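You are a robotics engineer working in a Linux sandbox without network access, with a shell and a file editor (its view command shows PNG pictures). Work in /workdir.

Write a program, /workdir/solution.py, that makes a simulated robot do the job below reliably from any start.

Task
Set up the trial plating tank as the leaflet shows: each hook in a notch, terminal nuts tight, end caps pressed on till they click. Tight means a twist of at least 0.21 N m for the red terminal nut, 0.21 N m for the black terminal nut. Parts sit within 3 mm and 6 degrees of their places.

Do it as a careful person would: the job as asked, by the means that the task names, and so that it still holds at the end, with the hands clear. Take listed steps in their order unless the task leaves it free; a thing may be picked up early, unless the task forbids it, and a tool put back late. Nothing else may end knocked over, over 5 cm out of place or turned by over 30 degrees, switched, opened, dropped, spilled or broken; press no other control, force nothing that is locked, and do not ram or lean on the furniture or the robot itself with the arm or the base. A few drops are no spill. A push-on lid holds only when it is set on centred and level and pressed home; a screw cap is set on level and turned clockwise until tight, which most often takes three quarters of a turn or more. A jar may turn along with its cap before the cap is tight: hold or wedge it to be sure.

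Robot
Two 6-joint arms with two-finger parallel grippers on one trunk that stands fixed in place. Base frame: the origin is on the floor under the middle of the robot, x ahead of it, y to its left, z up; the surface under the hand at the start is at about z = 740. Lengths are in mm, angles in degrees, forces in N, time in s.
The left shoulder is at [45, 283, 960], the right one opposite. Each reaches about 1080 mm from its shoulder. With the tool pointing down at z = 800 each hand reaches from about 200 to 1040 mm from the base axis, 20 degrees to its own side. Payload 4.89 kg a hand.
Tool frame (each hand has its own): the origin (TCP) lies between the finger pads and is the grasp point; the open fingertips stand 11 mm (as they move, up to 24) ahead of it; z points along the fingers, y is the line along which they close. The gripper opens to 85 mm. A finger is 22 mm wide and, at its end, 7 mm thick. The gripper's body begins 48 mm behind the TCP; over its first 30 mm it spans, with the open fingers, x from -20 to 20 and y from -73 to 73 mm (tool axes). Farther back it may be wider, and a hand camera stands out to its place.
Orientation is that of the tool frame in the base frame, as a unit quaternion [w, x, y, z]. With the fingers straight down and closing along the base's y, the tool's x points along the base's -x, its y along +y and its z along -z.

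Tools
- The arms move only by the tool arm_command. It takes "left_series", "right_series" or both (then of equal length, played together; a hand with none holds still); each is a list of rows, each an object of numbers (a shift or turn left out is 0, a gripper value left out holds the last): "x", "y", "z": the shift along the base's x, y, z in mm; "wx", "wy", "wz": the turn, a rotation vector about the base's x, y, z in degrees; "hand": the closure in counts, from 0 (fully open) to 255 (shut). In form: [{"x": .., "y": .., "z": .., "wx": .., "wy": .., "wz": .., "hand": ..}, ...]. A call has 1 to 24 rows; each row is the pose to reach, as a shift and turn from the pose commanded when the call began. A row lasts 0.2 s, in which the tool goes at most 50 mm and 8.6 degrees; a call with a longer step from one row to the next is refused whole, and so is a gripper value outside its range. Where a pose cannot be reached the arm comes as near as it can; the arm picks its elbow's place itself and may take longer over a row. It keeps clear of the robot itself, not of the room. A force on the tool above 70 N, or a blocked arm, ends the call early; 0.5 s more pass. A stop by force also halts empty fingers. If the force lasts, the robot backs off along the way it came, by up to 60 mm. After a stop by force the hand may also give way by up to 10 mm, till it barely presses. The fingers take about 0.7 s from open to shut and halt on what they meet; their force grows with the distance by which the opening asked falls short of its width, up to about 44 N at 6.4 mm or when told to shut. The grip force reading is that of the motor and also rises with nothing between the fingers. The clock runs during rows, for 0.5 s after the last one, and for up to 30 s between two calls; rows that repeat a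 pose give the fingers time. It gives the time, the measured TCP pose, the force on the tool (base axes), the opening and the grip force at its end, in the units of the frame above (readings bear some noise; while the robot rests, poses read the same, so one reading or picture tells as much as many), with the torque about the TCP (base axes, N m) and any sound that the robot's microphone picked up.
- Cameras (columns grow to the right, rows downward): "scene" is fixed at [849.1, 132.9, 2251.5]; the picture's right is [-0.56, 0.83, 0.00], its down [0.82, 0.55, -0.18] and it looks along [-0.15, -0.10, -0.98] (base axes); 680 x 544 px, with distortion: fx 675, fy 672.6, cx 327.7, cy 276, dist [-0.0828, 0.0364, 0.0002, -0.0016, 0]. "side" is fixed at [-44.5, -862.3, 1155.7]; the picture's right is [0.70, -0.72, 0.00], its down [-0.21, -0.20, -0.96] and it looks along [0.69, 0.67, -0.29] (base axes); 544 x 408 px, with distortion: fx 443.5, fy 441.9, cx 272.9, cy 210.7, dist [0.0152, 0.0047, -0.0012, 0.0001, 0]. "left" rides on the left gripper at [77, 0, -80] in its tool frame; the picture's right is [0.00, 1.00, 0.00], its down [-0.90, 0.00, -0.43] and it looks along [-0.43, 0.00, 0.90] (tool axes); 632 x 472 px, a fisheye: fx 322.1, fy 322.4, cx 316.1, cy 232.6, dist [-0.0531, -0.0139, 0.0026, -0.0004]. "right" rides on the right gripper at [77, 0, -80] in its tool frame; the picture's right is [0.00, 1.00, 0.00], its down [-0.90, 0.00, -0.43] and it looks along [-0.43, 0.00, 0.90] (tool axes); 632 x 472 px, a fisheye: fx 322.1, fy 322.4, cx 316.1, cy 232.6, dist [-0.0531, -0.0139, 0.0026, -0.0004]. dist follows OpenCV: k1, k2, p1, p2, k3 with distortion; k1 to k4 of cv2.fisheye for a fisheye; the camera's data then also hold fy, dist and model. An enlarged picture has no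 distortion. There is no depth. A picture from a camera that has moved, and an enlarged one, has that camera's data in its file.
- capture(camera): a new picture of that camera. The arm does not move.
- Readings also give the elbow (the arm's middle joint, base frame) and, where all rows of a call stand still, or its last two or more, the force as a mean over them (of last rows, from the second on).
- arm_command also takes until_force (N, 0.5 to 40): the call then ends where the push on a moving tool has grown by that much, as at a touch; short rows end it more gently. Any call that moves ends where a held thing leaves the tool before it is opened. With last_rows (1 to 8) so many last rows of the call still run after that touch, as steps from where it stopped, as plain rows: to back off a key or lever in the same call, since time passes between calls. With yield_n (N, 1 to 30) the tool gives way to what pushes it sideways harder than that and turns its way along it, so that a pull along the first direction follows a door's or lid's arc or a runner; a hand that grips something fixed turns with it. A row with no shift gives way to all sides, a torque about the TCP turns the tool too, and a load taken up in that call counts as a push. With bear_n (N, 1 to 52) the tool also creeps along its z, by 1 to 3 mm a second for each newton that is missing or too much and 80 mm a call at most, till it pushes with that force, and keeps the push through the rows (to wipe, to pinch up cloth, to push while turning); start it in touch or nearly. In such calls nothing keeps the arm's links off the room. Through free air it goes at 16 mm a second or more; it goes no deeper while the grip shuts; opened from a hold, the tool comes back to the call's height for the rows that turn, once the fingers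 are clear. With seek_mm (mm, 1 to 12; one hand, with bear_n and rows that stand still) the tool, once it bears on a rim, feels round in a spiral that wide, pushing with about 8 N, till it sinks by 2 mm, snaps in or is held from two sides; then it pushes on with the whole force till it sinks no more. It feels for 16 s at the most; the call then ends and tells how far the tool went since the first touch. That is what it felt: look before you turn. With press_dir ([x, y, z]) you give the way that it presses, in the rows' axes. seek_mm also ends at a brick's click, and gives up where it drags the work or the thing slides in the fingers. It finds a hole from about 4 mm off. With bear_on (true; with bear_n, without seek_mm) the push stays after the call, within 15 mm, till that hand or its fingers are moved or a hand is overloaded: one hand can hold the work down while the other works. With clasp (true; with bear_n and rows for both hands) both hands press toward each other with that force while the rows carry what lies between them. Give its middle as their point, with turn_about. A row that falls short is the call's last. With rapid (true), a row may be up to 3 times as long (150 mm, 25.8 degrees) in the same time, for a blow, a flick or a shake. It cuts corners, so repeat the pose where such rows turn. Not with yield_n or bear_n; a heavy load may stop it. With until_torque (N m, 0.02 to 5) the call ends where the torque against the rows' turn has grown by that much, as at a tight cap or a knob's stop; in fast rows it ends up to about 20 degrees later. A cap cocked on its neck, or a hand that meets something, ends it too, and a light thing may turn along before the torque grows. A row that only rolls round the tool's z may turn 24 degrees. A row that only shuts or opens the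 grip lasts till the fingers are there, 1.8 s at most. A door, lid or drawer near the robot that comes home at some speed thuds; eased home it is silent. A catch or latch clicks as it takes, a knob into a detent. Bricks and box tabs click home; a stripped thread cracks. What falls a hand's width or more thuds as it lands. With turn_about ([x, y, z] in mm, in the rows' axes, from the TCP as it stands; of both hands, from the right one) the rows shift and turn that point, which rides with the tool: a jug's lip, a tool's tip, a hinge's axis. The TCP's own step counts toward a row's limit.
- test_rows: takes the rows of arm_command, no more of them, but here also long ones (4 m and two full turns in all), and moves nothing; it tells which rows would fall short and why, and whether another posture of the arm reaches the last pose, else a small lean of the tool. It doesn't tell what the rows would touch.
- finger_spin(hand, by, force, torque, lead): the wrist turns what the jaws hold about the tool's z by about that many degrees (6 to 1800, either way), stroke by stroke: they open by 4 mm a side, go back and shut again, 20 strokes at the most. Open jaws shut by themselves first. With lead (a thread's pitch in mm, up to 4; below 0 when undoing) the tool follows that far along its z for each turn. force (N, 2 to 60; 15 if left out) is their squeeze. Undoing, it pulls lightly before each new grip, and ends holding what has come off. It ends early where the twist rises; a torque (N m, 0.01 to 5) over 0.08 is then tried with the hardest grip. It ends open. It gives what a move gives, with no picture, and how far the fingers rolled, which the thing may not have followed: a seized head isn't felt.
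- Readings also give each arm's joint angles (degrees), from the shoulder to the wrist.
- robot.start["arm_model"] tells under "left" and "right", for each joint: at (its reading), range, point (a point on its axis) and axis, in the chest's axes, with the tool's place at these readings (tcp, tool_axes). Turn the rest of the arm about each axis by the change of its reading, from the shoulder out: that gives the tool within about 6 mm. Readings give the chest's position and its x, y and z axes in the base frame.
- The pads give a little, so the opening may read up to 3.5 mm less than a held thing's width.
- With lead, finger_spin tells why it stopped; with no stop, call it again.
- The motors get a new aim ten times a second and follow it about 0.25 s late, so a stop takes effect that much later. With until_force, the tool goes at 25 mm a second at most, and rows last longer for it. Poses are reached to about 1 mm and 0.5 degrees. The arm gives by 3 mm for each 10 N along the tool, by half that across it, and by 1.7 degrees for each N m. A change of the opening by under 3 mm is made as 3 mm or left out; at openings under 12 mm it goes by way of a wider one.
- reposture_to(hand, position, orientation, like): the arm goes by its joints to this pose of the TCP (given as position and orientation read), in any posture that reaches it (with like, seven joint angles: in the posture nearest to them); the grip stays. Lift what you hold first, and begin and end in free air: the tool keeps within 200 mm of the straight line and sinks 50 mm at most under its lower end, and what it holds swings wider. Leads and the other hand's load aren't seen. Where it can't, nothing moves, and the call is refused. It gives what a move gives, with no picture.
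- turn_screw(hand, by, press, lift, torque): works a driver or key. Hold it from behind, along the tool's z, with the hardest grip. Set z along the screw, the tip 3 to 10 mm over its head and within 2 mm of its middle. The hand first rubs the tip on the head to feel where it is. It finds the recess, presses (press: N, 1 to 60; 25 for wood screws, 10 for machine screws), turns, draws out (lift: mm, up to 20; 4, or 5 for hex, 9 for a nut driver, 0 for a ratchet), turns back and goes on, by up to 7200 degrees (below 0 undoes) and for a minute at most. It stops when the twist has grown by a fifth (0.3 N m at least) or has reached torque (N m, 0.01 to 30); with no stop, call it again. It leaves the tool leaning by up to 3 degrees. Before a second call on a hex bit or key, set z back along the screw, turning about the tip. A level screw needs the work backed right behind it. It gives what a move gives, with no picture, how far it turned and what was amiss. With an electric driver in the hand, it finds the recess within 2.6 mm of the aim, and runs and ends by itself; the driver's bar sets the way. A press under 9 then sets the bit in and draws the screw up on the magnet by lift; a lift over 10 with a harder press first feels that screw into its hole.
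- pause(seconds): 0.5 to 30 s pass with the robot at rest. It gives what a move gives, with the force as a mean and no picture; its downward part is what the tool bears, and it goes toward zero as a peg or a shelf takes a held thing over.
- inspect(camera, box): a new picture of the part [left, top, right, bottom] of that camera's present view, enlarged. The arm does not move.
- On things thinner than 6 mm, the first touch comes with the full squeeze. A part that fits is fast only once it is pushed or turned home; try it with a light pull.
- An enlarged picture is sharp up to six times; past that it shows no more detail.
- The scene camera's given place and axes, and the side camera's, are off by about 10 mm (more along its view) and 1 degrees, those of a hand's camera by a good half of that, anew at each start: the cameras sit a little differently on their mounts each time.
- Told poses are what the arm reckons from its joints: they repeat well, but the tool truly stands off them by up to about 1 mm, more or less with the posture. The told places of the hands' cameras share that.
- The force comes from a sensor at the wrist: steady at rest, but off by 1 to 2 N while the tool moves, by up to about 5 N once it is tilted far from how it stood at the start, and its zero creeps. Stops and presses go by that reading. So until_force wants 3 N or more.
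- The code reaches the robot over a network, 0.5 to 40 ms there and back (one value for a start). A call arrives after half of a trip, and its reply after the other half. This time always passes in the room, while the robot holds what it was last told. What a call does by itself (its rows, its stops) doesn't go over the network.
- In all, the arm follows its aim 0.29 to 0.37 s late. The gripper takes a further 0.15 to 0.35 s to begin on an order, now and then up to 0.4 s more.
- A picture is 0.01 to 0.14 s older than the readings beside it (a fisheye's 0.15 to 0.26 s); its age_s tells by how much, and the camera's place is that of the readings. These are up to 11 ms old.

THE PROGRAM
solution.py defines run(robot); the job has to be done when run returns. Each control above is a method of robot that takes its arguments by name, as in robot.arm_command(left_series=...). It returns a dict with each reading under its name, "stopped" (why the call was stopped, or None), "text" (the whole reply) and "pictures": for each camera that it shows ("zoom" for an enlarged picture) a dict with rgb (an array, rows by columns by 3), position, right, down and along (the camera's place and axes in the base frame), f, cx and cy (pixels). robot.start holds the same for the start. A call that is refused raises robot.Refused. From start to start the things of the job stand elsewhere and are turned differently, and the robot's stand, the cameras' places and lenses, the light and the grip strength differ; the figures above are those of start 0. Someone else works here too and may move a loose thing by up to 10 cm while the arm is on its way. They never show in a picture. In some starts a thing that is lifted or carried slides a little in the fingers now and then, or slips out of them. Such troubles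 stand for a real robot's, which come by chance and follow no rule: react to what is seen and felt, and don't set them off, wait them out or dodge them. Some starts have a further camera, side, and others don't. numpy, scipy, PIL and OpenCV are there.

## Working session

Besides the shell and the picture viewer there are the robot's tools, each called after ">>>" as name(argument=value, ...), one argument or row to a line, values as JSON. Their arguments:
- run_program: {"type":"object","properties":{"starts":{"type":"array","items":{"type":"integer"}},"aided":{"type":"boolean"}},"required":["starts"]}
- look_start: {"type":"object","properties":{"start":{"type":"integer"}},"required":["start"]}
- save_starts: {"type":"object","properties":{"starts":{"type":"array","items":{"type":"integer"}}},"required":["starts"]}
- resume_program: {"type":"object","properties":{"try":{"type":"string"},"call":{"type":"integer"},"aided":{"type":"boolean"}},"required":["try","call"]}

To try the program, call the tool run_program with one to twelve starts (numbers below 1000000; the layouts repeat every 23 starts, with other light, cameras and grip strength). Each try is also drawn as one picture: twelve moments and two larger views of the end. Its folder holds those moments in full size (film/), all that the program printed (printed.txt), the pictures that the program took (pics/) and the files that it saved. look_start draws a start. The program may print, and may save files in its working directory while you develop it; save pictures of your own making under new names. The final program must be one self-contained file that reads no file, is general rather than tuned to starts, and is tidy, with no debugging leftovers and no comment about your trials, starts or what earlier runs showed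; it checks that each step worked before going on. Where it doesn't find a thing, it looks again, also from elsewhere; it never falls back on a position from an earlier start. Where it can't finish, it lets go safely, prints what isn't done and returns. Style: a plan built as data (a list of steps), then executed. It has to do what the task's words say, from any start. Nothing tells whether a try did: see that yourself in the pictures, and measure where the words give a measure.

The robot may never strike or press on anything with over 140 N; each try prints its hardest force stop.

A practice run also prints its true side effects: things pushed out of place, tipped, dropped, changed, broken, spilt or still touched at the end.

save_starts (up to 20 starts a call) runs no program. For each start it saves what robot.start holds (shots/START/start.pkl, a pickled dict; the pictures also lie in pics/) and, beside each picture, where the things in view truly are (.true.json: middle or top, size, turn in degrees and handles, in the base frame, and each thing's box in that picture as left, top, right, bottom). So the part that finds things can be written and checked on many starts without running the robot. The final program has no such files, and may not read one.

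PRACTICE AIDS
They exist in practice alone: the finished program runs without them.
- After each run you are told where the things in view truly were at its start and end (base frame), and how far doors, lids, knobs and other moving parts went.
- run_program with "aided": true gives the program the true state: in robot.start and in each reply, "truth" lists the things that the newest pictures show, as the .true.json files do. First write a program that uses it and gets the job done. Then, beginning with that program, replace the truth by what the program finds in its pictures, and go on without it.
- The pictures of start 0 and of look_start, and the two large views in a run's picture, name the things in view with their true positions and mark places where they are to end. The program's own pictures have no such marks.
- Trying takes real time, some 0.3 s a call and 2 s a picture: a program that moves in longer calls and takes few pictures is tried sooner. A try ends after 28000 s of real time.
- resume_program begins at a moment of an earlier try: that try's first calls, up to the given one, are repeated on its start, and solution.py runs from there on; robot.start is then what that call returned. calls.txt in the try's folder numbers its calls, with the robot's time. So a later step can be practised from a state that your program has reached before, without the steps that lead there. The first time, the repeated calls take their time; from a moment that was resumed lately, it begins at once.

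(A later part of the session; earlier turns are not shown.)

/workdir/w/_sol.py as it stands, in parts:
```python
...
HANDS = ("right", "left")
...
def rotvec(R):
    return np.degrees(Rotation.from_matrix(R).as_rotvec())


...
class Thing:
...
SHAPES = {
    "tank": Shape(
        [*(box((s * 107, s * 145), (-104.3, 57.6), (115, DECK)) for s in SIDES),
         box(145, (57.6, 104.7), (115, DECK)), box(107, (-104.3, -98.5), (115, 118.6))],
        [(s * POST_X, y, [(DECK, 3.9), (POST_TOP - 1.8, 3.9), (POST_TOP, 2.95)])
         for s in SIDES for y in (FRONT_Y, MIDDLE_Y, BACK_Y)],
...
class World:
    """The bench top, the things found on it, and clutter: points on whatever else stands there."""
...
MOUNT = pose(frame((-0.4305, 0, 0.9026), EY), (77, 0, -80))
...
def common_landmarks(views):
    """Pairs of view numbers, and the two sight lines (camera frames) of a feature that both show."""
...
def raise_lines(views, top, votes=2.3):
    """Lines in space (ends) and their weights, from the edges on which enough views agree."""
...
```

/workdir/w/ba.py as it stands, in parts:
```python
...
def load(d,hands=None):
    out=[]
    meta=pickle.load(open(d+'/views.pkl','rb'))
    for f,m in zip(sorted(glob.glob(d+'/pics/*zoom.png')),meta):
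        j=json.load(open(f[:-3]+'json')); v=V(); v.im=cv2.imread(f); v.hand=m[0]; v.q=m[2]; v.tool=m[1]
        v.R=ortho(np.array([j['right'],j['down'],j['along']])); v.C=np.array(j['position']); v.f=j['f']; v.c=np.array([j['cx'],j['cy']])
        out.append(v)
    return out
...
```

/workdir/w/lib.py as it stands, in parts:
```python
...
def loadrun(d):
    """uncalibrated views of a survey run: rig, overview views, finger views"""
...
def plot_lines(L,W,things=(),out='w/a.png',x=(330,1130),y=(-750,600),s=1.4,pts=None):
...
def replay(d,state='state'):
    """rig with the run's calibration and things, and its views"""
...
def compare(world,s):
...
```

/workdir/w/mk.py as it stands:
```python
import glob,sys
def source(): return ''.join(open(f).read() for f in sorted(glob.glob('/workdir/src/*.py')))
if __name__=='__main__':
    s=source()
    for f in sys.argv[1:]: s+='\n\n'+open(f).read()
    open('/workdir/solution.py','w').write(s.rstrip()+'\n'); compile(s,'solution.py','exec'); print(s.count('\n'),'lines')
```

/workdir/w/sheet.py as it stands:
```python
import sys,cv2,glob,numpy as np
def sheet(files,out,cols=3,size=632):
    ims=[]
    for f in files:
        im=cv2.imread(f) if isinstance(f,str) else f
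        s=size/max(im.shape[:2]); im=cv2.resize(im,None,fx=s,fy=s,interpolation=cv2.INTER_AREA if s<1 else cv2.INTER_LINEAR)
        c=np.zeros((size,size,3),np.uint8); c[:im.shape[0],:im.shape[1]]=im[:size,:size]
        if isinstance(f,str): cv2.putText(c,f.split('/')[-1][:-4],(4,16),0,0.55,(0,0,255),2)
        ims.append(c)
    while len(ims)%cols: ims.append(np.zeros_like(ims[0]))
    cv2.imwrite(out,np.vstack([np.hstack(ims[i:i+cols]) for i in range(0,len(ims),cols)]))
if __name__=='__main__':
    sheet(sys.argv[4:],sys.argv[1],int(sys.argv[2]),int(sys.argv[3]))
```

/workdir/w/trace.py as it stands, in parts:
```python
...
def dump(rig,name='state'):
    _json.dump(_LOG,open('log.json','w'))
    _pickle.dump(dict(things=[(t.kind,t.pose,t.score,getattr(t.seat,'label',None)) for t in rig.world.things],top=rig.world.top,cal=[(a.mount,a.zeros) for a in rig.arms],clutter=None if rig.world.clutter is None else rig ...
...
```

>>> run_program(
  starts=[0,1,2,3,4,5,6,7,8,9,10,11],
)

```text
start 0: the program ran to its end; ended at 350 s after 211 calls; force stops 0; side effects: none; picture: runs/011_start0/film.png
truly, at the start (base frame, mm): trial tank middle [613.0, -80.0, 811.0], turned 164.0 degrees; anode bar middle [657.0, 115.0, 761.0], turned 4.0 degrees; nickel anode middle [704.0, -585.0, 745.0], turned 16.0 degrees; nickel anode middle [797.0, -400.0, 750.0], turned -27.0 degrees; cathode bar middle [651.0, 382.0, 747.0], turned 175.0 degrees; brass test panel middle [486.0, -242.0, 744.0], turned 143.0 degrees; brass test panel middle [742.0, -289.0, 752.0], turned -88.0 degrees; brass test panel middle [477.0, -428.0, 744.0], turned 84.0 degrees; anode bar middle [654.0, 157.0, 761.0], turned 4.0 degrees; nickel anode middle [615.0, -500.0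, 745.0], turned 51.0 degrees; nickel anode middle [736.0, -419.0, 753.0], turned -169.0 degrees; immersion heater middle [714.0, 291.0, 820.0], turned -86.0 degrees; stem thermometer middle [725.0, 228.0, 757.0], turned 51.0 degrees; air pipe middle [656.0, 287.0, 817.0], turned -86.0 degrees; red terminal nut middle [605.0, -284.0, 751.0], turned 76.0 degrees; end cap middle [414.0, -170.0, 749.0], turned 114.0 degrees
truly, at the end (base frame, mm): trial tank middle [613.0, -80.0, 811.0], turned 164.0 degrees; anode bar middle [657.0, 115.0, 761.0], turned 4.0 degrees; nickel anode middle [704.0, -585.0, 745.0], turned 16.0 degrees; nickel anode middle [797.0, -400.0, 750.0], turned -27.0 degrees; cathode bar middle [651.0, 382.0, 747.0], turned 175.0 degrees; brass test panel middle [486.0, -242.0, 744.0], turned 143.0 degrees; brass test panel middle [742.0, -289.0, 752.0], turned -88.0 degrees; brass test panel middle [477.0, -428.0, 744.0], turned 84.0 degrees; anode bar middle [654.0, 157.0, 761.0], turned 4.0 degrees; nickel anode middle [615.0, -500.0, 745.0], turned 51.0 degrees; nickel anode middle [736.0, -419.0, 753.0], turned -169.0 degrees; immersion heater middle [714.0, 291.0, 820.0], turned -86.0 degrees; stem thermometer middle [725.0, 228.0, 757.0], turned 51.0 degrees; air pipe middle [656.0, 287.0, 817.0], turned -86.0 degrees; red terminal nut middle [605.0, -284.0, 751.0], turned 76.0 degrees; end cap middle [414.0, -170.0, 749.0], turned 114.0 degrees
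{} 748 129

start 1: the program ran to its end; ended at 275 s after 182 calls; force stops 0; side effects: none; picture: runs/011_start1/film.png
truly, at the start (base frame, mm): trial tank middle [621.0, -178.0, 811.0], turned -93.0 degrees; anode bar middle [661.0, 22.0, 761.0], turned 8.0 degrees; nickel anode middle [768.0, -178.0, 745.0], turned -11.0 degrees; nickel anode middle [507.0, -483.0, 745.0], turned 153.0 degrees; cathode bar middle [649.0, 105.0, 761.0], turned 8.0 degrees; brass test panel middle [467.0, -106.0, 761.0], turned -99.0 degrees; brass test panel middle [745.0, -472.0, 750.0], turned -129.0 degrees; brass test panel middle [522.0, -407.0, 752.0], turned 78.0 degrees; anode bar middle [655.0, 64.0, 761.0], turned 8.0 degrees; nickel anode middle [764.0, -362.0, 779.0], turned -93.0 degrees; nickel anode middle [699.0, -401.0, 750.0], turned -100.0 degrees; immersion heater middle [624.0, 236.0, 820.0], turned -80.0 degrees; stem thermometer middle [716.0, 343.0, 762.0], turned -50.0 degrees; air pipe middle [567.0, 226.0, 817.0], turned -80.0 degrees; red terminal nut middle [442.0, -287.0, 751.0], turned 117.0 degrees; end cap middle [397.0, -133.0, 749.0], turned -99.0 degrees
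truly, at the end (base frame, mm): trial tank middle [621.0, -178.0, 811.0], turned -93.0 degrees; anode bar middle [661.0, 22.0, 761.0], turned 8.0 degrees; nickel anode middle [768.0, -178.0, 745.0], turned -11.0 degrees; nickel anode middle [507.0, -483.0, 745.0], turned 153.0 degrees; cathode bar middle [649.0, 105.0, 761.0], turned 8.0 degrees; brass test panel middle [467.0, -106.0, 761.0], turned -99.0 degrees; brass test panel middle [745.0, -472.0, 750.0], turned -129.0 degrees; brass test panel middle [522.0, -407.0, 752.0], turned 78.0 degrees; anode bar middle [655.0, 64.0, 761.0], turned 8.0 degrees; nickel anode middle [764.0, -362.0, 779.0], turned -93.0 degrees; nickel anode middle [699.0, -401.0, 750.0], turned -100.0 degrees; immersion heater middle [624.0, 236.0, 820.0], turned -80.0 degrees; stem thermometer middle [716.0, 343.0, 762.0], turned -50.0 degrees; air pipe middle [567.0, 226.0, 817.0], turned -80.0 degrees; red terminal nut middle [442.0, -287.0, 751.0], turned 117.0 degrees; end cap middle [397.0, -133.0, 749.0], turned -99.0 degrees
{} 672 100

start 2: the program ran to its end; ended at 235 s after 165 calls; force stops 0; side effects: none; picture: runs/011_start2/film.png
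truly, at the start (base frame, mm): trial tank middle [662.0, -75.0, 811.0], turned -90.0 degrees; anode bar middle [632.0, 137.0, 761.0], turned 5.0 degrees; nickel anode middle [822.0, -252.0, 787.0], turned 90.0 degrees; nickel anode middle [879.0, -381.0, 752.0], turned -134.0 degrees; cathode bar middle [624.0, 221.0, 761.0], turned 5.0 degrees; brass test panel middle [553.0, -451.0, 744.0], turned -77.0 degrees; brass test panel middle [663.0, -319.0, 747.0], turned -7.0 degrees; brass test panel middle [875.0, -485.0, 744.0], turned 105.0 degrees; anode bar middle [637.0, 378.0, 747.0], turned -170.0 degrees; nickel anode middle [617.0, -416.0, 745.0], turned -139.0 degrees; nickel anode middle [801.0, -414.0, 754.0], turned 162.0 degrees; immersion heater middle [753.0, 300.0, 820.0], turned -90.0 degrees; stem thermometer middle [637.0, 300.0, 808.0], turned -90.0 degrees; air pipe middle [695.0, 300.0, 817.0], turned -90.0 degrees; red terminal nut middle [473.0, -111.0, 751.0], turned -59.0 degrees; end cap middle [423.0, -145.0, 749.0], turned 25.0 degrees
truly, at the end (base frame, mm): trial tank middle [662.0, -75.0, 811.0], turned -90.0 degrees; anode bar middle [632.0, 137.0, 761.0], turned 5.0 degrees; nickel anode middle [822.0, -252.0, 787.0], turned 90.0 degrees; nickel anode middle [879.0, -381.0, 752.0], turned -134.0 degrees; cathode bar middle [624.0, 221.0, 761.0], turned 5.0 degrees; brass test panel middle [553.0, -451.0, 744.0], turned -77.0 degrees; brass test panel middle [663.0, -319.0, 747.0], turned -7.0 degrees; brass test panel middle [875.0, -485.0, 744.0], turned 105.0 degrees; anode bar middle [637.0, 378.0, 747.0], turned -170.0 degrees; nickel anode middle [617.0, -416.0, 745.0], turned -139.0 degrees; nickel anode middle [801.0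, -414.0, 754.0], turned 162.0 degrees; immersion heater middle [753.0, 300.0, 820.0], turned -90.0 degrees; stem thermometer middle [637.0, 300.0, 808.0], turned -90.0 degrees; air pipe middle [695.0, 300.0, 817.0], turned -90.0 degrees; red terminal nut middle [473.0, -111.0, 751.0], turned -59.0 degrees; end cap middle [423.0, -145.0, 749.0], turned 25.0 degrees
{} 602 86

start 3: the program ran to its end; ended at 564 s after 346 calls; force stops 0; side effects: none; picture: runs/011_start3/film.png
truly, at the start (base frame, mm): trial tank middle [583.0, 51.0, 811.0], turned -4.0 degrees; anode bar middle [720.0, 207.0, 761.0], turned -2.0 degrees; nickel anode middle [588.0, -171.0, 745.0], turned -158.0 degrees; nickel anode middle [539.0, -198.0, 745.0], turned -29.0 degrees; cathode bar middle [721.0, 320.0, 747.0], turned -2.0 degrees; brass test panel middle [585.0, -415.0, 744.0], turned -45.0 degrees; brass test panel middle [867.0, -409.0, 754.0], turned 49.0 degrees; brass test panel middle [552.0, -304.0, 744.0], turned 117.0 degrees; anode bar middle [575.0, 267.0, 757.0], turned 177.0 degrees; nickel anode middle [739.0, -466.0, 745.0], turned 11.0 degrees; nickel anode middle [733.0, -399.0, 745.0], turned 98.0 degrees; immersion heater middle [702.0, 398.0, 820.0], turned -87.0 degrees; stem thermometer middle [765.0, 522.0, 796.0], turned 124.0 degrees; air pipe middle [645.0, 394.0, 817.0], turned -87.0 degrees; red terminal nut middle [389.0, -35.0, 751.0], turned 60.0 degrees; end cap middle [495.0, -64.0, 749.0], turned 158.0 degrees
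truly, at the end (base frame, mm): trial tank middle [583.0, 51.0, 811.0], turned -4.0 degrees; anode bar middle [720.0, 207.0, 761.0], turned -2.0 degrees; nickel anode middle [588.0, -171.0, 745.0], turned -158.0 degrees; nickel anode middle [539.0, -198.0, 745.0], turned -29.0 degrees; cathode bar middle [721.0, 320.0, 747.0], turned -2.0 degrees; brass test panel middle [585.0, -415.0, 744.0], turned -45.0 degrees; brass test panel middle [867.0, -409.0, 754.0], turned 49.0 degrees; brass test panel middle [552.0, -304.0, 744.0], turned 117.0 degrees; anode bar middle [575.0, 267.0, 757.0], turned 177.0 degrees; nickel anode middle [739.0, -466.0, 745.0], turned 11.0 degrees; nickel anode middle [733.0, -399.0, 745.0], turned 98.0 degrees; immersion heater middle [702.0, 398.0, 820.0], turned -87.0 degrees; stem thermometer middle [765.0, 522.0, 796.0], turned 124.0 degrees; air pipe middle [645.0, 394.0, 817.0], turned -87.0 degrees; red terminal nut middle [389.0, -35.0, 751.0], turned 60.0 degrees; end cap middle [495.0, -64.0, 749.0], turned 158.0 degrees
{} 884 147

start 4: the program ran to its end; ended at 122 s after 116 calls; force stops 0; side effects: none; picture: runs/011_start4/film.png
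truly, at the start (base frame, mm): trial tank middle [650.0, -12.0, 811.0], turned -87.0 degrees; anode bar middle [572.0, 171.0, 758.0], turned -178.0 degrees; nickel anode middle [483.0, -395.0, 745.0], turned -99.0 degrees; nickel anode middle [830.0, -361.0, 745.0], turned -26.0 degrees; cathode bar middle [729.0, 289.0, 747.0], turned 179.0 degrees; brass test panel middle [506.0, -188.0, 744.0], turned 40.0 degrees; brass test panel middle [529.0, -299.0, 744.0], turned 120.0 degrees; brass test panel middle [420.0, -130.0, 754.0], turned -101.0 degrees; anode bar middle [702.0, 218.0, 761.0], turned 0.0 degrees; nickel anode middle [598.0, -361.0, 745.0], turned -3.0 degrees; nickel anode middle [720.0, -237.0, 751.0], turned 78.0 degrees; immersion heater middle [737.0, 366.0, 820.0], turned -92.0 degrees; stem thermometer middle [858.0, 462.0, 796.0], turned 67.0 degrees; air pipe middle [679.0, 368.0, 817.0], turned -92.0 degrees; red terminal nut middle [527.0, 58.0, 753.0], turned 55.0 degrees; end cap middle [564.0, -226.0, 749.0], turned 4.0 degrees
truly, at the end (base frame, mm): trial tank middle [650.0, -12.0, 811.0], turned -87.0 degrees; anode bar middle [572.0, 171.0, 758.0], turned -178.0 degrees; nickel anode middle [483.0, -395.0, 745.0], turned -99.0 degrees; nickel anode middle [830.0, -361.0, 745.0], turned -26.0 degrees; cathode bar middle [729.0, 289.0, 747.0], turned 179.0 degrees; brass test panel middle [506.0, -188.0, 744.0], turned 40.0 degrees; brass test panel middle [529.0, -299.0, 744.0], turned 120.0 degrees; brass test panel middle [420.0, -130.0, 754.0], turned -101.0 degrees; anode bar middle [702.0, 218.0, 761.0], turned 0.0 degrees; nickel anode middle [598.0, -361.0, 745.0], turned -3.0 degrees; nickel anode middle [720.0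, -237.0, 751.0], turned 78.0 degrees; immersion heater middle [737.0, 366.0, 820.0], turned -92.0 degrees; stem thermometer middle [858.0, 462.0, 796.0], turned 67.0 degrees; air pipe middle [679.0, 368.0, 817.0], turned -92.0 degrees; red terminal nut middle [527.0, 58.0, 753.0], turned 55.0 degrees; end cap middle [564.0, -226.0, 749.0], turned 4.0 degrees
 12)
  File "solution.py", line 1194, in showing
    ways, chosen = unit(np.array([view.eye for view in self.views]) - points.mean(0)), []
                        ~~~~~~~~~~~~~~~~~~~~~~~~~~~~~~~~~~~~~~~~~~~~^~~~~~~~~~~~~~~~
ValueError: operands could not be broadcast together with shapes (0,) (3,) 

{'heater': 1, 'anode bar': 2, 'cathode bar': 1, 'panel': 2, 'anode': 3, 'red nut': 1, 'cap': 1} 602 93

start 5: the program ran to its end; ended at 406 s after 255 calls; force stops 0; side effects: none; picture: runs/011_start5/film.png
truly, at the start (base frame, mm): trial tank middle [626.0, -68.0, 811.0], turned -91.0 degrees; anode bar middle [461.0, -3.0, 747.0], turned 96.0 degrees; nickel anode middle [800.0, -487.0, 745.0], turned 12.0 degrees; nickel anode middle [724.0, -545.0, 745.0], turned 68.0 degrees; cathode bar middle [676.0, 218.0, 761.0], turned -4.0 degrees; brass test panel middle [382.0, -375.0, 744.0], turned -47.0 degrees; brass test panel middle [598.0, -306.0, 747.0], turned -167.0 degrees; brass test panel middle [810.0, -323.0, 744.0], turned 100.0 degrees; anode bar middle [673.0, 176.0, 761.0], turned -4.0 degrees; nickel anode middle [559.0, -372.0, 745.0], turned -179.0 degrees; nickel anode middle [444.0, -260.0, 745.0], turned -164.0 degrees; immersion heater middle [659.0, 329.0, 820.0], turned -101.0 degrees; stem thermometer middle [776.0, 315.0, 750.0], turned 32.0 degrees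; air pipe middle [602.0, 340.0, 817.0], turned -101.0 degrees; red terminal nut middle [463.0, -194.0, 751.0], turned 93.0 degrees; end cap middle [388.0, -177.0, 749.0], turned 74.0 degrees
truly, at the end (base frame, mm): trial tank middle [626.0, -68.0, 811.0], turned -91.0 degrees; anode bar middle [461.0, -3.0, 747.0], turned 96.0 degrees; nickel anode middle [800.0, -487.0, 745.0], turned 12.0 degrees; nickel anode middle [724.0, -545.0, 745.0], turned 68.0 degrees; cathode bar middle [676.0, 218.0, 761.0], turned -4.0 degrees; brass test panel middle [382.0, -375.0, 744.0], turned -47.0 degrees; brass test panel middle [598.0, -306.0, 747.0], turned -167.0 degrees; brass test panel middle [810.0, -323.0, 744.0], turned 100.0 degrees; anode bar middle [673.0, 176.0, 761.0], turned -4.0 degrees; nickel anode middle [559.0, -372.0, 745.0], turned -179.0 degrees; nickel anode middle [444.0, -260.0, 745.0], turned -164.0 degrees; immersion heater middle [659.0, 329.0, 820.0], turned -101.0 degrees; stem thermometer middle [776.0, 315.0, 750.0], turned 32.0 degrees; air pipe middle [602.0, 340.0, 817.0], turned -101.0 degrees; red terminal nut middle [463.0, -194.0, 751.0], turned 93.0 degrees; end cap middle [388.0, -177.0, 749.0], turned 74.0 degrees
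{} 866 160

start 6: the program ran to its end; ended at 625 s after 359 calls; force stops 0; side effects: none; picture: runs/011_start6/film.png
truly, at the start (base frame, mm): trial tank middle [825.0, 30.0, 811.0], turned -90.0 degrees; anode bar middle [851.0, 237.0, 761.0], turned 6.0 degrees; nickel anode middle [1048.0, -312.0, 745.0], turned 72.0 degrees; nickel anode middle [650.0, -37.0, 745.0], turned -112.0 degrees; cathode bar middle [843.0, 320.0, 761.0], turned 6.0 degrees; brass test panel middle [970.0, -71.0, 744.0], turned -19.0 degrees; brass test panel middle [1005.0, -412.0, 761.0], turned 74.0 degrees; brass test panel middle [744.0, -191.0, 744.0], turned -160.0 degrees; anode bar middle [847.0, 279.0, 761.0], turned 6.0 degrees; nickel anode middle [769.0, -327.0, 745.0], turned -20.0 degrees; nickel anode middle [939.0, -406.0, 798.0], turned -139.0 degrees; immersion heater middle [916.0, 431.0, 820.0], turned -80.0 degrees; stem thermometer middle [804.0, 475.0, 796.0], turned 62.0 degrees; air pipe middle [859.0, 420.0, 817.0], turned -80.0 degrees; red terminal nut middle [631.0, 84.0, 751.0], turned 78.0 degrees; end cap middle [671.0, -151.0, 749.0], turned 176.0 degrees
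truly, at the end (base frame, mm): trial tank middle [825.0, 30.0, 811.0], turned -90.0 degrees; anode bar middle [851.0, 237.0, 761.0], turned 6.0 degrees; nickel anode middle [1048.0, -312.0, 745.0], turned 72.0 degrees; nickel anode middle [650.0, -37.0, 745.0], turned -112.0 degrees; cathode bar middle [843.0, 320.0, 761.0], turned 6.0 degrees; brass test panel middle [970.0, -71.0, 744.0], turned -19.0 degrees; brass test panel middle [1005.0, -412.0, 761.0], turned 74.0 degrees; brass test panel middle [744.0, -191.0, 744.0], turned -160.0 degrees; anode bar middle [847.0, 279.0, 761.0], turned 6.0 degrees; nickel anode middle [769.0, -327.0, 745.0], turned -20.0 degrees; nickel anode middle [939.0, -406.0, 798.0], turned -139.0 degrees; immersion heater middle [916.0, 431.0, 820.0], turned -80.0 degrees; stem thermometer middle [804.0, 475.0, 796.0], turned 62.0 degrees; air pipe middle [859.0, 420.0, 817.0], turned -80.0 degrees; red terminal nut middle [631.0, 84.0, 751.0], turned 78.0 degrees; end cap middle [671.0, -151.0, 749.0], turned 176.0 degrees
{} 938 193

start 7: the program ran to its end; ended at 546 s after 331 calls; force stops 0; side effects: none; picture: runs/011_start7/film.png
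truly, at the start (base frame, mm): trial tank middle [736.0, -118.0, 811.0], turned -88.0 degrees; anode bar middle [732.0, 72.0, 761.0], turned 2.0 degrees; nickel anode middle [766.0, -601.0, 745.0], turned -49.0 degrees; nickel anode middle [707.0, -374.0, 750.0], turned 126.0 degrees; cathode bar middle [729.0, 156.0, 761.0], turned 2.0 degrees; brass test panel middle [532.0, -474.0, 744.0], turned -108.0 degrees; brass test panel middle [564.0, -232.0, 744.0], turned 67.0 degrees; brass test panel middle [876.0, -324.0, 744.0], turned -164.0 degrees; anode bar middle [731.0, 114.0, 761.0], turned 2.0 degrees; nickel anode middle [767.0, -422.0, 751.0], turned 88.0 degrees; nickel anode middle [872.0, -476.0, 745.0], turned 163.0 degrees; immersion heater middle [785.0, 249.0, 820.0], turned -103.0 degrees; stem thermometer middle [673.0, 334.0, 750.0], turned 107.0 degrees; air pipe middle [729.0, 262.0, 817.0], turned -103.0 degrees; red terminal nut middle [485.0, -158.0, 751.0], turned -97.0 degrees; end cap middle [660.0, -303.0, 749.0], turned 6.0 degrees
truly, at the end (base frame, mm): trial tank middle [736.0, -118.0, 811.0], turned -88.0 degrees; anode bar middle [732.0, 72.0, 761.0], turned 2.0 degrees; nickel anode middle [766.0, -601.0, 745.0], turned -49.0 degrees; nickel anode middle [707.0, -374.0, 750.0], turned 126.0 degrees; cathode bar middle [729.0, 156.0, 761.0], turned 2.0 degrees; brass test panel middle [532.0, -474.0, 744.0], turned -108.0 degrees; brass test panel middle [564.0, -232.0, 744.0], turned 67.0 degrees; brass test panel middle [876.0, -324.0, 744.0], turned -164.0 degrees; anode bar middle [731.0, 114.0, 761.0], turned 2.0 degrees; nickel anode middle [767.0, -422.0, 751.0], turned 88.0 degrees; nickel anode middle [872.0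, -476.0, 745.0], turned 163.0 degrees; immersion heater middle [785.0, 249.0, 820.0], turned -103.0 degrees; stem thermometer middle [673.0, 334.0, 750.0], turned 107.0 degrees; air pipe middle [729.0, 262.0, 817.0], turned -103.0 degrees; red terminal nut middle [485.0, -158.0, 751.0], turned -97.0 degrees; end cap middle [660.0, -303.0, 749.0], turned 6.0 degrees
{} 926 202

start 8: the program ran to its end; ended at 352 s after 215 calls; force stops 0; side effects: none; picture: runs/011_start8/film.png
truly, at the start (base frame, mm): trial tank middle [560.0, -61.0, 811.0], turned -94.0 degrees; anode bar middle [685.0, 128.0, 761.0], turned 0.0 degrees; nickel anode middle [744.0, -199.0, 745.0], turned 68.0 degrees; nickel anode middle [522.0, -436.0, 745.0], turned -99.0 degrees; cathode bar middle [798.0, 262.0, 747.0], turned -7.0 degrees; brass test panel middle [728.0, -568.0, 744.0], turned -14.0 degrees; brass test panel middle [789.0, -77.0, 744.0], turned 63.0 degrees; brass test panel middle [433.0, -307.0, 744.0], turned -123.0 degrees; anode bar middle [644.0, 168.0, 761.0], turned 177.0 degrees; nickel anode middle [618.0, -471.0, 745.0], turned 112.0 degrees; nickel anode middle [851.0, -379.0, 754.0], turned -148.0 degrees; immersion heater middle [705.0, 339.0, 820.0], turned -80.0 degrees; stem thermometer middle [432.0, 390.0, 796.0], turned 52.0 degrees; air pipe middle [648.0, 329.0, 817.0], turned -80.0 degrees; red terminal nut middle [621.0, -292.0, 751.0], turned 67.0 degrees; end cap middle [488.0, -238.0, 749.0], turned 97.0 degrees
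truly, at the end (base frame, mm): trial tank middle [560.0, -61.0, 811.0], turned -94.0 degrees; anode bar middle [685.0, 128.0, 761.0], turned 0.0 degrees; nickel anode middle [744.0, -199.0, 745.0], turned 68.0 degrees; nickel anode middle [522.0, -436.0, 745.0], turned -99.0 degrees; cathode bar middle [798.0, 262.0, 747.0], turned -7.0 degrees; brass test panel middle [728.0, -568.0, 744.0], turned -14.0 degrees; brass test panel middle [789.0, -77.0, 744.0], turned 63.0 degrees; brass test panel middle [433.0, -307.0, 744.0], turned -123.0 degrees; anode bar middle [644.0, 168.0, 761.0], turned 177.0 degrees; nickel anode middle [618.0, -471.0, 745.0], turned 112.0 degrees; nickel anode middle [851.0, -379.0, 754.0], turned -148.0 degrees; immersion heater middle [705.0, 339.0, 820.0], turned -80.0 degrees; stem thermometer middle [432.0, 390.0, 796.0], turned 52.0 degrees; air pipe middle [648.0, 329.0, 817.0], turned -80.0 degrees; red terminal nut middle [621.0, -292.0, 751.0], turned 67.0 degrees; end cap middle [488.0, -238.0, 749.0], turned 97.0 degrees
{} 849 165

start 9: the program ran to its end; ended at 385 s after 238 calls; force stops 0; side effects: none; picture: runs/011_start9/film.png
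truly, at the start (base frame, mm): trial tank middle [620.0, -13.0, 811.0], turned -88.0 degrees; anode bar middle [631.0, 183.0, 761.0], turned 0.0 degrees; nickel anode middle [456.0, -191.0, 745.0], turned 161.0 degrees; nickel anode middle [786.0, 5.0, 795.0], turned 102.0 degrees; cathode bar middle [696.0, 277.0, 761.0], turned 6.0 degrees; brass test panel middle [673.0, -478.0, 744.0], turned 91.0 degrees; brass test panel middle [432.0, -370.0, 744.0], turned -17.0 degrees; brass test panel middle [449.0, -91.0, 744.0], turned 124.0 degrees; anode bar middle [631.0, 225.0, 761.0], turned 0.0 degrees; nickel anode middle [819.0, -287.0, 745.0], turned 72.0 degrees; nickel anode middle [830.0, -406.0, 745.0], turned 52.0 degrees; immersion heater middle [698.0, 377.0, 820.0], turned -91.0 degrees; stem thermometer middle [781.0, 424.0, 754.0], turned 112.0 degrees; air pipe middle [640.0, 377.0, 817.0], turned -91.0 degrees; red terminal nut middle [375.0, -140.0, 751.0], turned 174.0 degrees; end cap middle [467.0, -4.0, 749.0], turned -135.0 degrees
truly, at the end (base frame, mm): trial tank middle [620.0, -13.0, 811.0], turned -88.0 degrees; anode bar middle [631.0, 183.0, 761.0], turned 0.0 degrees; nickel anode middle [456.0, -191.0, 745.0], turned 161.0 degrees; nickel anode middle [786.0, 5.0, 795.0], turned 102.0 degrees; cathode bar middle [696.0, 277.0, 761.0], turned 6.0 degrees; brass test panel middle [673.0, -478.0, 744.0], turned 91.0 degrees; brass test panel middle [432.0, -370.0, 744.0], turned -17.0 degrees; brass test panel middle [449.0, -91.0, 744.0], turned 124.0 degrees; anode bar middle [631.0, 225.0, 761.0], turned 0.0 degrees; nickel anode middle [819.0, -287.0, 745.0], turned 72.0 degrees; nickel anode middle [830.0, -406.0, 745.0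], turned 52.0 degrees; immersion heater middle [698.0, 377.0, 820.0], turned -91.0 degrees; stem thermometer middle [781.0, 424.0, 754.0], turned 112.0 degrees; air pipe middle [640.0, 377.0, 817.0], turned -91.0 degrees; red terminal nut middle [375.0, -140.0, 751.0], turned 174.0 degrees; end cap middle [467.0, -4.0, 749.0], turned -135.0 degrees
{} 846 162

start 10: the program ran to its end; ended at 124 s after 116 calls; force stops 0; side effects: none; picture: runs/011_start10/film.png
truly, at the start (base frame, mm): trial tank middle [628.0, -142.0, 811.0], turned 9.0 degrees; anode bar middle [764.0, 35.0, 761.0], turned 0.0 degrees; nickel anode middle [822.0, -599.0, 797.0], turned -180.0 degrees; nickel anode middle [854.0, -391.0, 750.0], turned -106.0 degrees; cathode bar middle [837.0, 124.0, 761.0], turned 6.0 degrees; brass test panel middle [791.0, -294.0, 744.0], turned -103.0 degrees; brass test panel middle [727.0, -415.0, 747.0], turned -64.0 degrees; brass test panel middle [919.0, -480.0, 744.0], turned 117.0 degrees; anode bar middle [764.0, 77.0, 761.0], turned 0.0 degrees; nickel anode middle [590.0, -481.0, 745.0], turned 64.0 degrees; nickel anode middle [754.0, -460.0, 750.0], turned 96.0 degrees; immersion heater middle [879.0, 222.0, 820.0], turned -90.0 degrees; stem thermometer middle [913.0, 302.0, 750.0], turned 160.0 degrees; air pipe middle [821.0, 221.0, 817.0], turned -90.0 degrees; red terminal nut middle [888.0, -118.0, 751.0], turned 2.0 degrees; end cap middle [858.0, -222.0, 749.0], turned 76.0 degrees
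truly, at the end (base frame, mm): trial tank middle [628.0, -142.0, 811.0], turned 9.0 degrees; anode bar middle [764.0, 35.0, 761.0], turned 0.0 degrees; nickel anode middle [822.0, -599.0, 797.0], turned -180.0 degrees; nickel anode middle [854.0, -391.0, 750.0], turned -106.0 degrees; cathode bar middle [837.0, 124.0, 761.0], turned 6.0 degrees; brass test panel middle [791.0, -294.0, 744.0], turned -103.0 degrees; brass test panel middle [727.0, -415.0, 747.0], turned -64.0 degrees; brass test panel middle [919.0, -480.0, 744.0], turned 117.0 degrees; anode bar middle [764.0, 77.0, 761.0], turned 0.0 degrees; nickel anode middle [590.0, -481.0, 745.0], turned 64.0 degrees; nickel anode middle [754.0, -460.0, 750.0], turned 96.0 degrees; immersion heater middle [879.0, 222.0, 820.0], turned -90.0 degrees; stem thermometer middle [913.0, 302.0, 750.0], turned 160.0 degrees; air pipe middle [821.0, 221.0, 817.0], turned -90.0 degrees; red terminal nut middle [888.0, -118.0, 751.0], turned 2.0 degrees; end cap middle [858.0, -222.0, 749.0], turned 76.0 degrees
 12)
  File "solution.py", line 1194, in showing
    ways, chosen = unit(np.array([view.eye for view in self.views]) - points.mean(0)), []
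                        ~~~~~~~~~~~~~~~~~~~~~~~~~~~~~~~~~~~~~~~~~~~~^~~~~~~~~~~~~~~~
ValueError: operands could not be broadcast together with shapes (0,) (3,) 

{'anode bar': 2, 'panel': 2, 'anode': 3, 'red nut': 1, 'black nut': 1, 'cap': 1} 526 79

start 11: the program ran to its end; ended at 360 s after 243 calls; force stops 0; side effects: none; picture: runs/011_start11/film.png
truly, at the start (base frame, mm): trial tank middle [687.0, -103.0, 811.0], turned -2.0 degrees; anode bar middle [679.0, 68.0, 761.0], turned 1.0 degrees; nickel anode middle [701.0, -263.0, 745.0], turned -68.0 degrees; nickel anode middle [525.0, -265.0, 745.0], turned -93.0 degrees; cathode bar middle [677.0, 152.0, 761.0], turned 1.0 degrees; brass test panel middle [752.0, -343.0, 750.0], turned -90.0 degrees; brass test panel middle [654.0, -470.0, 744.0], turned 179.0 degrees; brass test panel middle [875.0, -521.0, 744.0], turned 31.0 degrees; anode bar middle [678.0, 110.0, 761.0], turned 1.0 degrees; nickel anode middle [798.0, -546.0, 750.0], turned -149.0 degrees; nickel anode middle [865.0, -393.0, 745.0], turned 43.0 degrees; immersion heater middle [773.0, 277.0, 820.0], turned -88.0 degrees; stem thermometer middle [664.0, 347.0, 750.0], turned 86.0 degrees; air pipe middle [715.0, 276.0, 817.0], turned -88.0 degrees; red terminal nut middle [476.0, -104.0, 751.0], turned 8.0 degrees; end cap middle [776.0, -271.0, 749.0], turned -5.0 degrees
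truly, at the end (base frame, mm): trial tank middle [687.0, -103.0, 811.0], turned -2.0 degrees; anode bar middle [679.0, 68.0, 761.0], turned 1.0 degrees; nickel anode middle [701.0, -263.0, 745.0], turned -68.0 degrees; nickel anode middle [525.0, -265.0, 745.0], turned -93.0 degrees; cathode bar middle [677.0, 152.0, 761.0], turned 1.0 degrees; brass test panel middle [752.0, -343.0, 750.0], turned -90.0 degrees; brass test panel middle [654.0, -470.0, 744.0], turned 179.0 degrees; brass test panel middle [875.0, -521.0, 744.0], turned 31.0 degrees; anode bar middle [678.0, 110.0, 761.0], turned 1.0 degrees; nickel anode middle [798.0, -546.0, 750.0], turned -149.0 degrees; nickel anode middle [865.0, -393.0, 745.0], turned 43.0 degrees; immersion heater middle [773.0, 277.0, 820.0], turned -88.0 degrees; stem thermometer middle [664.0, 347.0, 750.0], turned 86.0 degrees; air pipe middle [715.0, 276.0, 817.0], turned -88.0 degrees; red terminal nut middle [476.0, -104.0, 751.0], turned 8.0 degrees; end cap middle [776.0, -271.0, 749.0], turned -5.0 degrees
{} 799 132
```

```bash
cd /workdir; export OMP_NUM_THREADS=1 OPENBLAS_NUM_THREADS=1; cat runs/011_start4/trace.txt | cut -c1-170 | head -50; grep -c . runs/011_start10/trace.txt; grep '!' runs/011_start10/trace.txt | head
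```

```text
 122 c116 p38 = find [<tank [650, -12, 811] z[-0.0, 0.0, 1.0] s0.66>]
 122 c116 p38 = find [<shelf [662, -25, 1491] z[0.0, -0.0, 1.0] s0.55>]
 122 c116 p38 = find [<rack [717, -306, 798] z[-0.0, 0.0, 1.0] s0.67>]
 122 c116 p38 = find [<stand [679, 368, 795] z[-0.0, -0.01, 1.0] s0.61>]
 122 c116 p38 = find [<air pipe [679, 367, 817] z[0.01, 0.02, 1.0] s0.61>]
 122 c116 p38 = find [<panel [420, -131, 754] z[-0.98, 0.2, 0.0] s0.62>]
 122 c116 p38 = find [<anode [714, -237, 775] z[0.94, -0.22, 0.26] s0.52>]
 122 c116 p38 = find [<red nut [262, -159, 751] z[-0.01, -0.03, 1.0] s0.59>]
 122 c116 p38 = find [<black nut [725, -488, 752] z[-0.03, 0.01, 1.0] s0.53>]
 122 c116 p38 = find [<thermometer [865, -171, 849] z[0.02, 1.0, -0.06] s0.46>]
 122 c116 p38 = find [<cap [408, -199, 750] z[-0.0, 0.01, 1.0] s0.62> <cap [377, -277, 750] z[-0.0, 0.03, 1.0] s0.60>]
 122 c116 p38 > confirm <thermometer [865, -171, 849] z[0.02, 1.0, -0.06] s0.46>
 122 c116 p38  Traceback (most recent call last):
  File "solution.py", line 1530, in run
    try: scout.survey()
         ~~~~~~~~~~~~^^
  File "solution.py", line 1325, in survey
    self.follow_up(finder, found)
    ~~~~~~~~~~~~~~^^^^^^^^^^^^^^^
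  File "solution.py", line 1361, in follow_up
    self.confirm(thing)
    ~~~~~~~~~~~~^^^^^^^
  File "solution.py", line 1502, in g
    try: r=f(self,*a,**k)
           ~^^^^^^^^^^^^^
  File "solution.py", line 1412, in confirm
    best = Finder(self.world, views).best_twin([thing.kind], thing.pose, (thing,))
  File "solution.py", line 1218, in best_twin
    found = [self.tested(kind, twin, False, skip) for kind in kinds for twin in twins(kind, T)
             ~~~~~~~~~~~^^^^^^^^^^^^^^^^^^^^^^^^^
  File "solution.py", line 1204, in tested
    views = self.showing(shape, T, others, 4 if rough else 12)
  File "solution.py", line 1194, in showing
    ways, chosen = unit(np.array([view.eye for view in self.views]) - points.mean(0)), []
                        ~~~~~~~~~~~~~~~~~~~~~~~~~~~~~~~~~~~~~~~~~~~~^~~~~~~~~~~~~~~~
ValueError: operands could not be broadcast together with shapes (0,) (3,) 

38
```

```bash
cd /workdir; export OMP_NUM_THREADS=1 OPENBLAS_NUM_THREADS=1; cat > w/u9.py <<'EOF'
from lib import *
for s in range(12):
    d=f'runs/011_start{s}'; S=pickle.load(open(d+'/state.pkl','rb'))
    w=World(); w.things=[Thing(k,SHAPES[k],T,sc) for k,T,sc,_ in S['things']]
    print(s,round(S['top'],1),*[(np.round(m[:3,3]-MOUNT[:3,3],1),np.round(rotvec(m[:3,:3]@MOUNT[:3,:3].T),1),np.abs(z).max().round(2)) for m,z in S['cal']], compare(w,s) if s not in (4,10) else '')
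EOF
python3 w/u9.py | sed 's/array//g;s/np.float64//g'
cat > w/u10.py <<'EOF'
from lib import *
for d in sys.argv[1:]:
    rig,V=loadrun(d); t=time.time(); pairs,sights=common_landmarks(V['over']); hands=np.array([v.hand for v in V['over']])
    print(d,len(pairs),[(a,b,int(((hands[pairs[:,0]]==a)&(hands[pairs[:,1]]==b)).sum())) for a in HANDS for b in HANDS],time.time()-t)
    pickle.dump((pairs,sights),open(d+'/marks.pkl','wb'))
EOF
python3 w/u10.py runs/011_start4 runs/011_start10 runs/011_start2
```

```text
0 740.1 (([-4.5, -3.5,  4.9]), ([ 0.1, -0.2, -0.1]), (0.05)) (([ 4.4, -0.2, -6.3]), ([-0.4, -0.4,  0.6]), (0.03)) ['thermometer[725.0, 228.0, 757.0] tilt 91: off 292 -1']
1 740.0 (([ 1.5, -5.4, -4.2]), ([-0.4,  0.4, -0.6]), (0.05)) (([ 1.4, -1.5, -8. ]), ([-1.1,  0.2, -0.2]), (0.06)) []
2 738.7 (([-0.1, -3.4,  2.3]), ([-0.4,  0.8,  0.2]), (0.13)) (([-1.5,  2.3,  5.5]), ([ 0.1, -0.1,  0.2]), (0.12)) []
3 740.6 (([ 1.3, -0.3, -2.4]), ([ 0. , -0.5,  0.4]), (0.06)) (([ 2.6,  2. , -8.2]), ([-0.2,  0.2,  0.1]), (0.04)) []
4 740.4 (([-0.1,  9. , -8.2]), ([-0.7,  0.4, -0.1]), (0.06)) (([-2.7,  0.1,  4.7]), ([ 0.3, -0.3, -0.1]), (0.07)) 
5 739.6 (([-0.9, -2.7, -0.6]), ([ 0.3, -0.3, -0.3]), (0.03)) (([0.9, 0.6, 9.7]), ([-0.1, -0.2, -0.6]), (0.07)) ['thermometer[776.0, 315.0, 750.0] tilt 82: off 261 8']
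6 739.6 (([ 0.1, -0.5,  2.4]), ([ 0.1, -0.4, -0.3]), (0.08)) (([ 1.9, -3.3, -5. ]), ([-0.6, -0.5,  0.4]), (0.07)) ['thermometer[804.0, 475.0, 796.0] tilt 180: off 478 -91']
7 740.3 (([ 4. , -0.7, -3.9]), ([-0.3, -0.5, -0.1]), (0.09)) (([ 2.4,  3.6, -1. ]), ([ 0.1, -0.1, -0.4]), (0.06)) []
8 740.6 (([ 1.1, -0.1, -3.2]), ([0.4, 0.1, 0.5]), (0.1)) (([ 4.5, -2.9,  0.1]), ([-0.8, -0.5,  0.2]), (0.1)) ['thermometer[432.0, 390.0, 796.0] tilt 180: off 257 -90']
9 740.7 (([ 2.7,  5.2, -3.6]), ([ 0. ,  0.5, -0. ]), (0.06)) (([ 2.1, -1. , -7.6]), ([0.5, 0.1, 0.2]), (0.06)) ['thermometer[781.0, 424.0, 754.0] tilt 87: off 209 3']
10 739.6 (([0.9, 1.9, 0.5]), ([ 0. ,  0.1, -0.5]), (0.08)) (([  8.5,  -3.1, -11.3]), ([ 0.3,  0.3, -0. ]), (0.05)) 
11 739.1 (([ 7.5, -3.7, -7.4]), ([ 0.1, -0.1, -0.1]), (0.05)) (([ 0.5, -5.7,  0.6]), ([-0.2, -0. ,  0.1]), (0.11)) ['thermometer[664.0, 347.0, 750.0] tilt 82: off 124 8']
runs/011_start4 9024 [('right', 'right', 4681), ('right', 'left', 1832), ('left', 'right', 0), ('left', 'left', 2511)] 12.235419511795044
runs/011_start10 8915 [('right', 'right', 4420), ('right', 'left', 1732), ('left', 'right', 0), ('left', 'left', 2763)] 10.080549001693726
runs/011_start2 7795 [('right', 'right', 3639), ('right', 'left', 1563), ('left', 'right', 0), ('left', 'left', 2593)] 9.655027866363525
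```

```bash
cd /workdir; export OMP_NUM_THREADS=1 OPENBLAS_NUM_THREADS=1; cat > w/u11.py <<'EOF'
from lib import *
d=sys.argv[1]; rig,V=replay(d); W=rig.world; t=time.time()
L,Wt=raise_lines(V['over'],W.top); print(len(L),time.time()-t)
plot_lines(L,Wt,W.things,x=(230,1130),s=1.0,pts=W.clutter.data[::7])
sheet('w/b.png',4,316,[v.name for v in V['over'][:8]])
EOF
python3 w/u11.py runs/011_start4; cat w/sheet.py | head -20
```

```text
2766 25.577577590942383
import sys,cv2,glob,numpy as np
def sheet(files,out,cols=3,size=632):
    ims=[]
    for f in files:
        im=cv2.imread(f) if isinstance(f,str) else f
        s=size/max(im.shape[:2]); im=cv2.resize(im,None,fx=s,fy=s,interpolation=cv2.INTER_AREA if s<1 else cv2.INTER_LINEAR)
        c=np.zeros((size,size,3),np.uint8); c[:im.shape[0],:im.shape[1]]=im[:size,:size]
        if isinstance(f,str): cv2.putText(c,f.split('/')[-1][:-4],(4,16),0,0.55,(0,0,255),2)
        ims.append(c)
    while len(ims)%cols: ims.append(np.zeros_like(ims[0]))
    cv2.imwrite(out,np.vstack([np.hstack(ims[i:i+cols]) for i in range(0,len(ims),cols)]))
if __name__=='__main__':
    sheet(sys.argv[4:],sys.argv[1],int(sys.argv[2]),int(sys.argv[3]))Traceback (most recent call last):
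  File "/workdir/w/u11.py", line 5, in <module>
    sheet('w/b.png',4,316,[v.name for v in V['over'][:8]])
    ~~~~~^^^^^^^^^^^^^^^^^^^^^^^^^^^^^^^^^^^^^^^^^^^^^^^^^
  File "/workdir/w/sheet.py", line 6, in sheet
    s=size/max(im.shape[:2]); im=cv2.resize(im,None,fx=s,fy=s,interpolation=cv2.INTER_AREA if s<1 else cv2.INTER_LINEAR)
               ^^^^^^^^
AttributeError: 'NoneType' object has no attribute 'shape'
```

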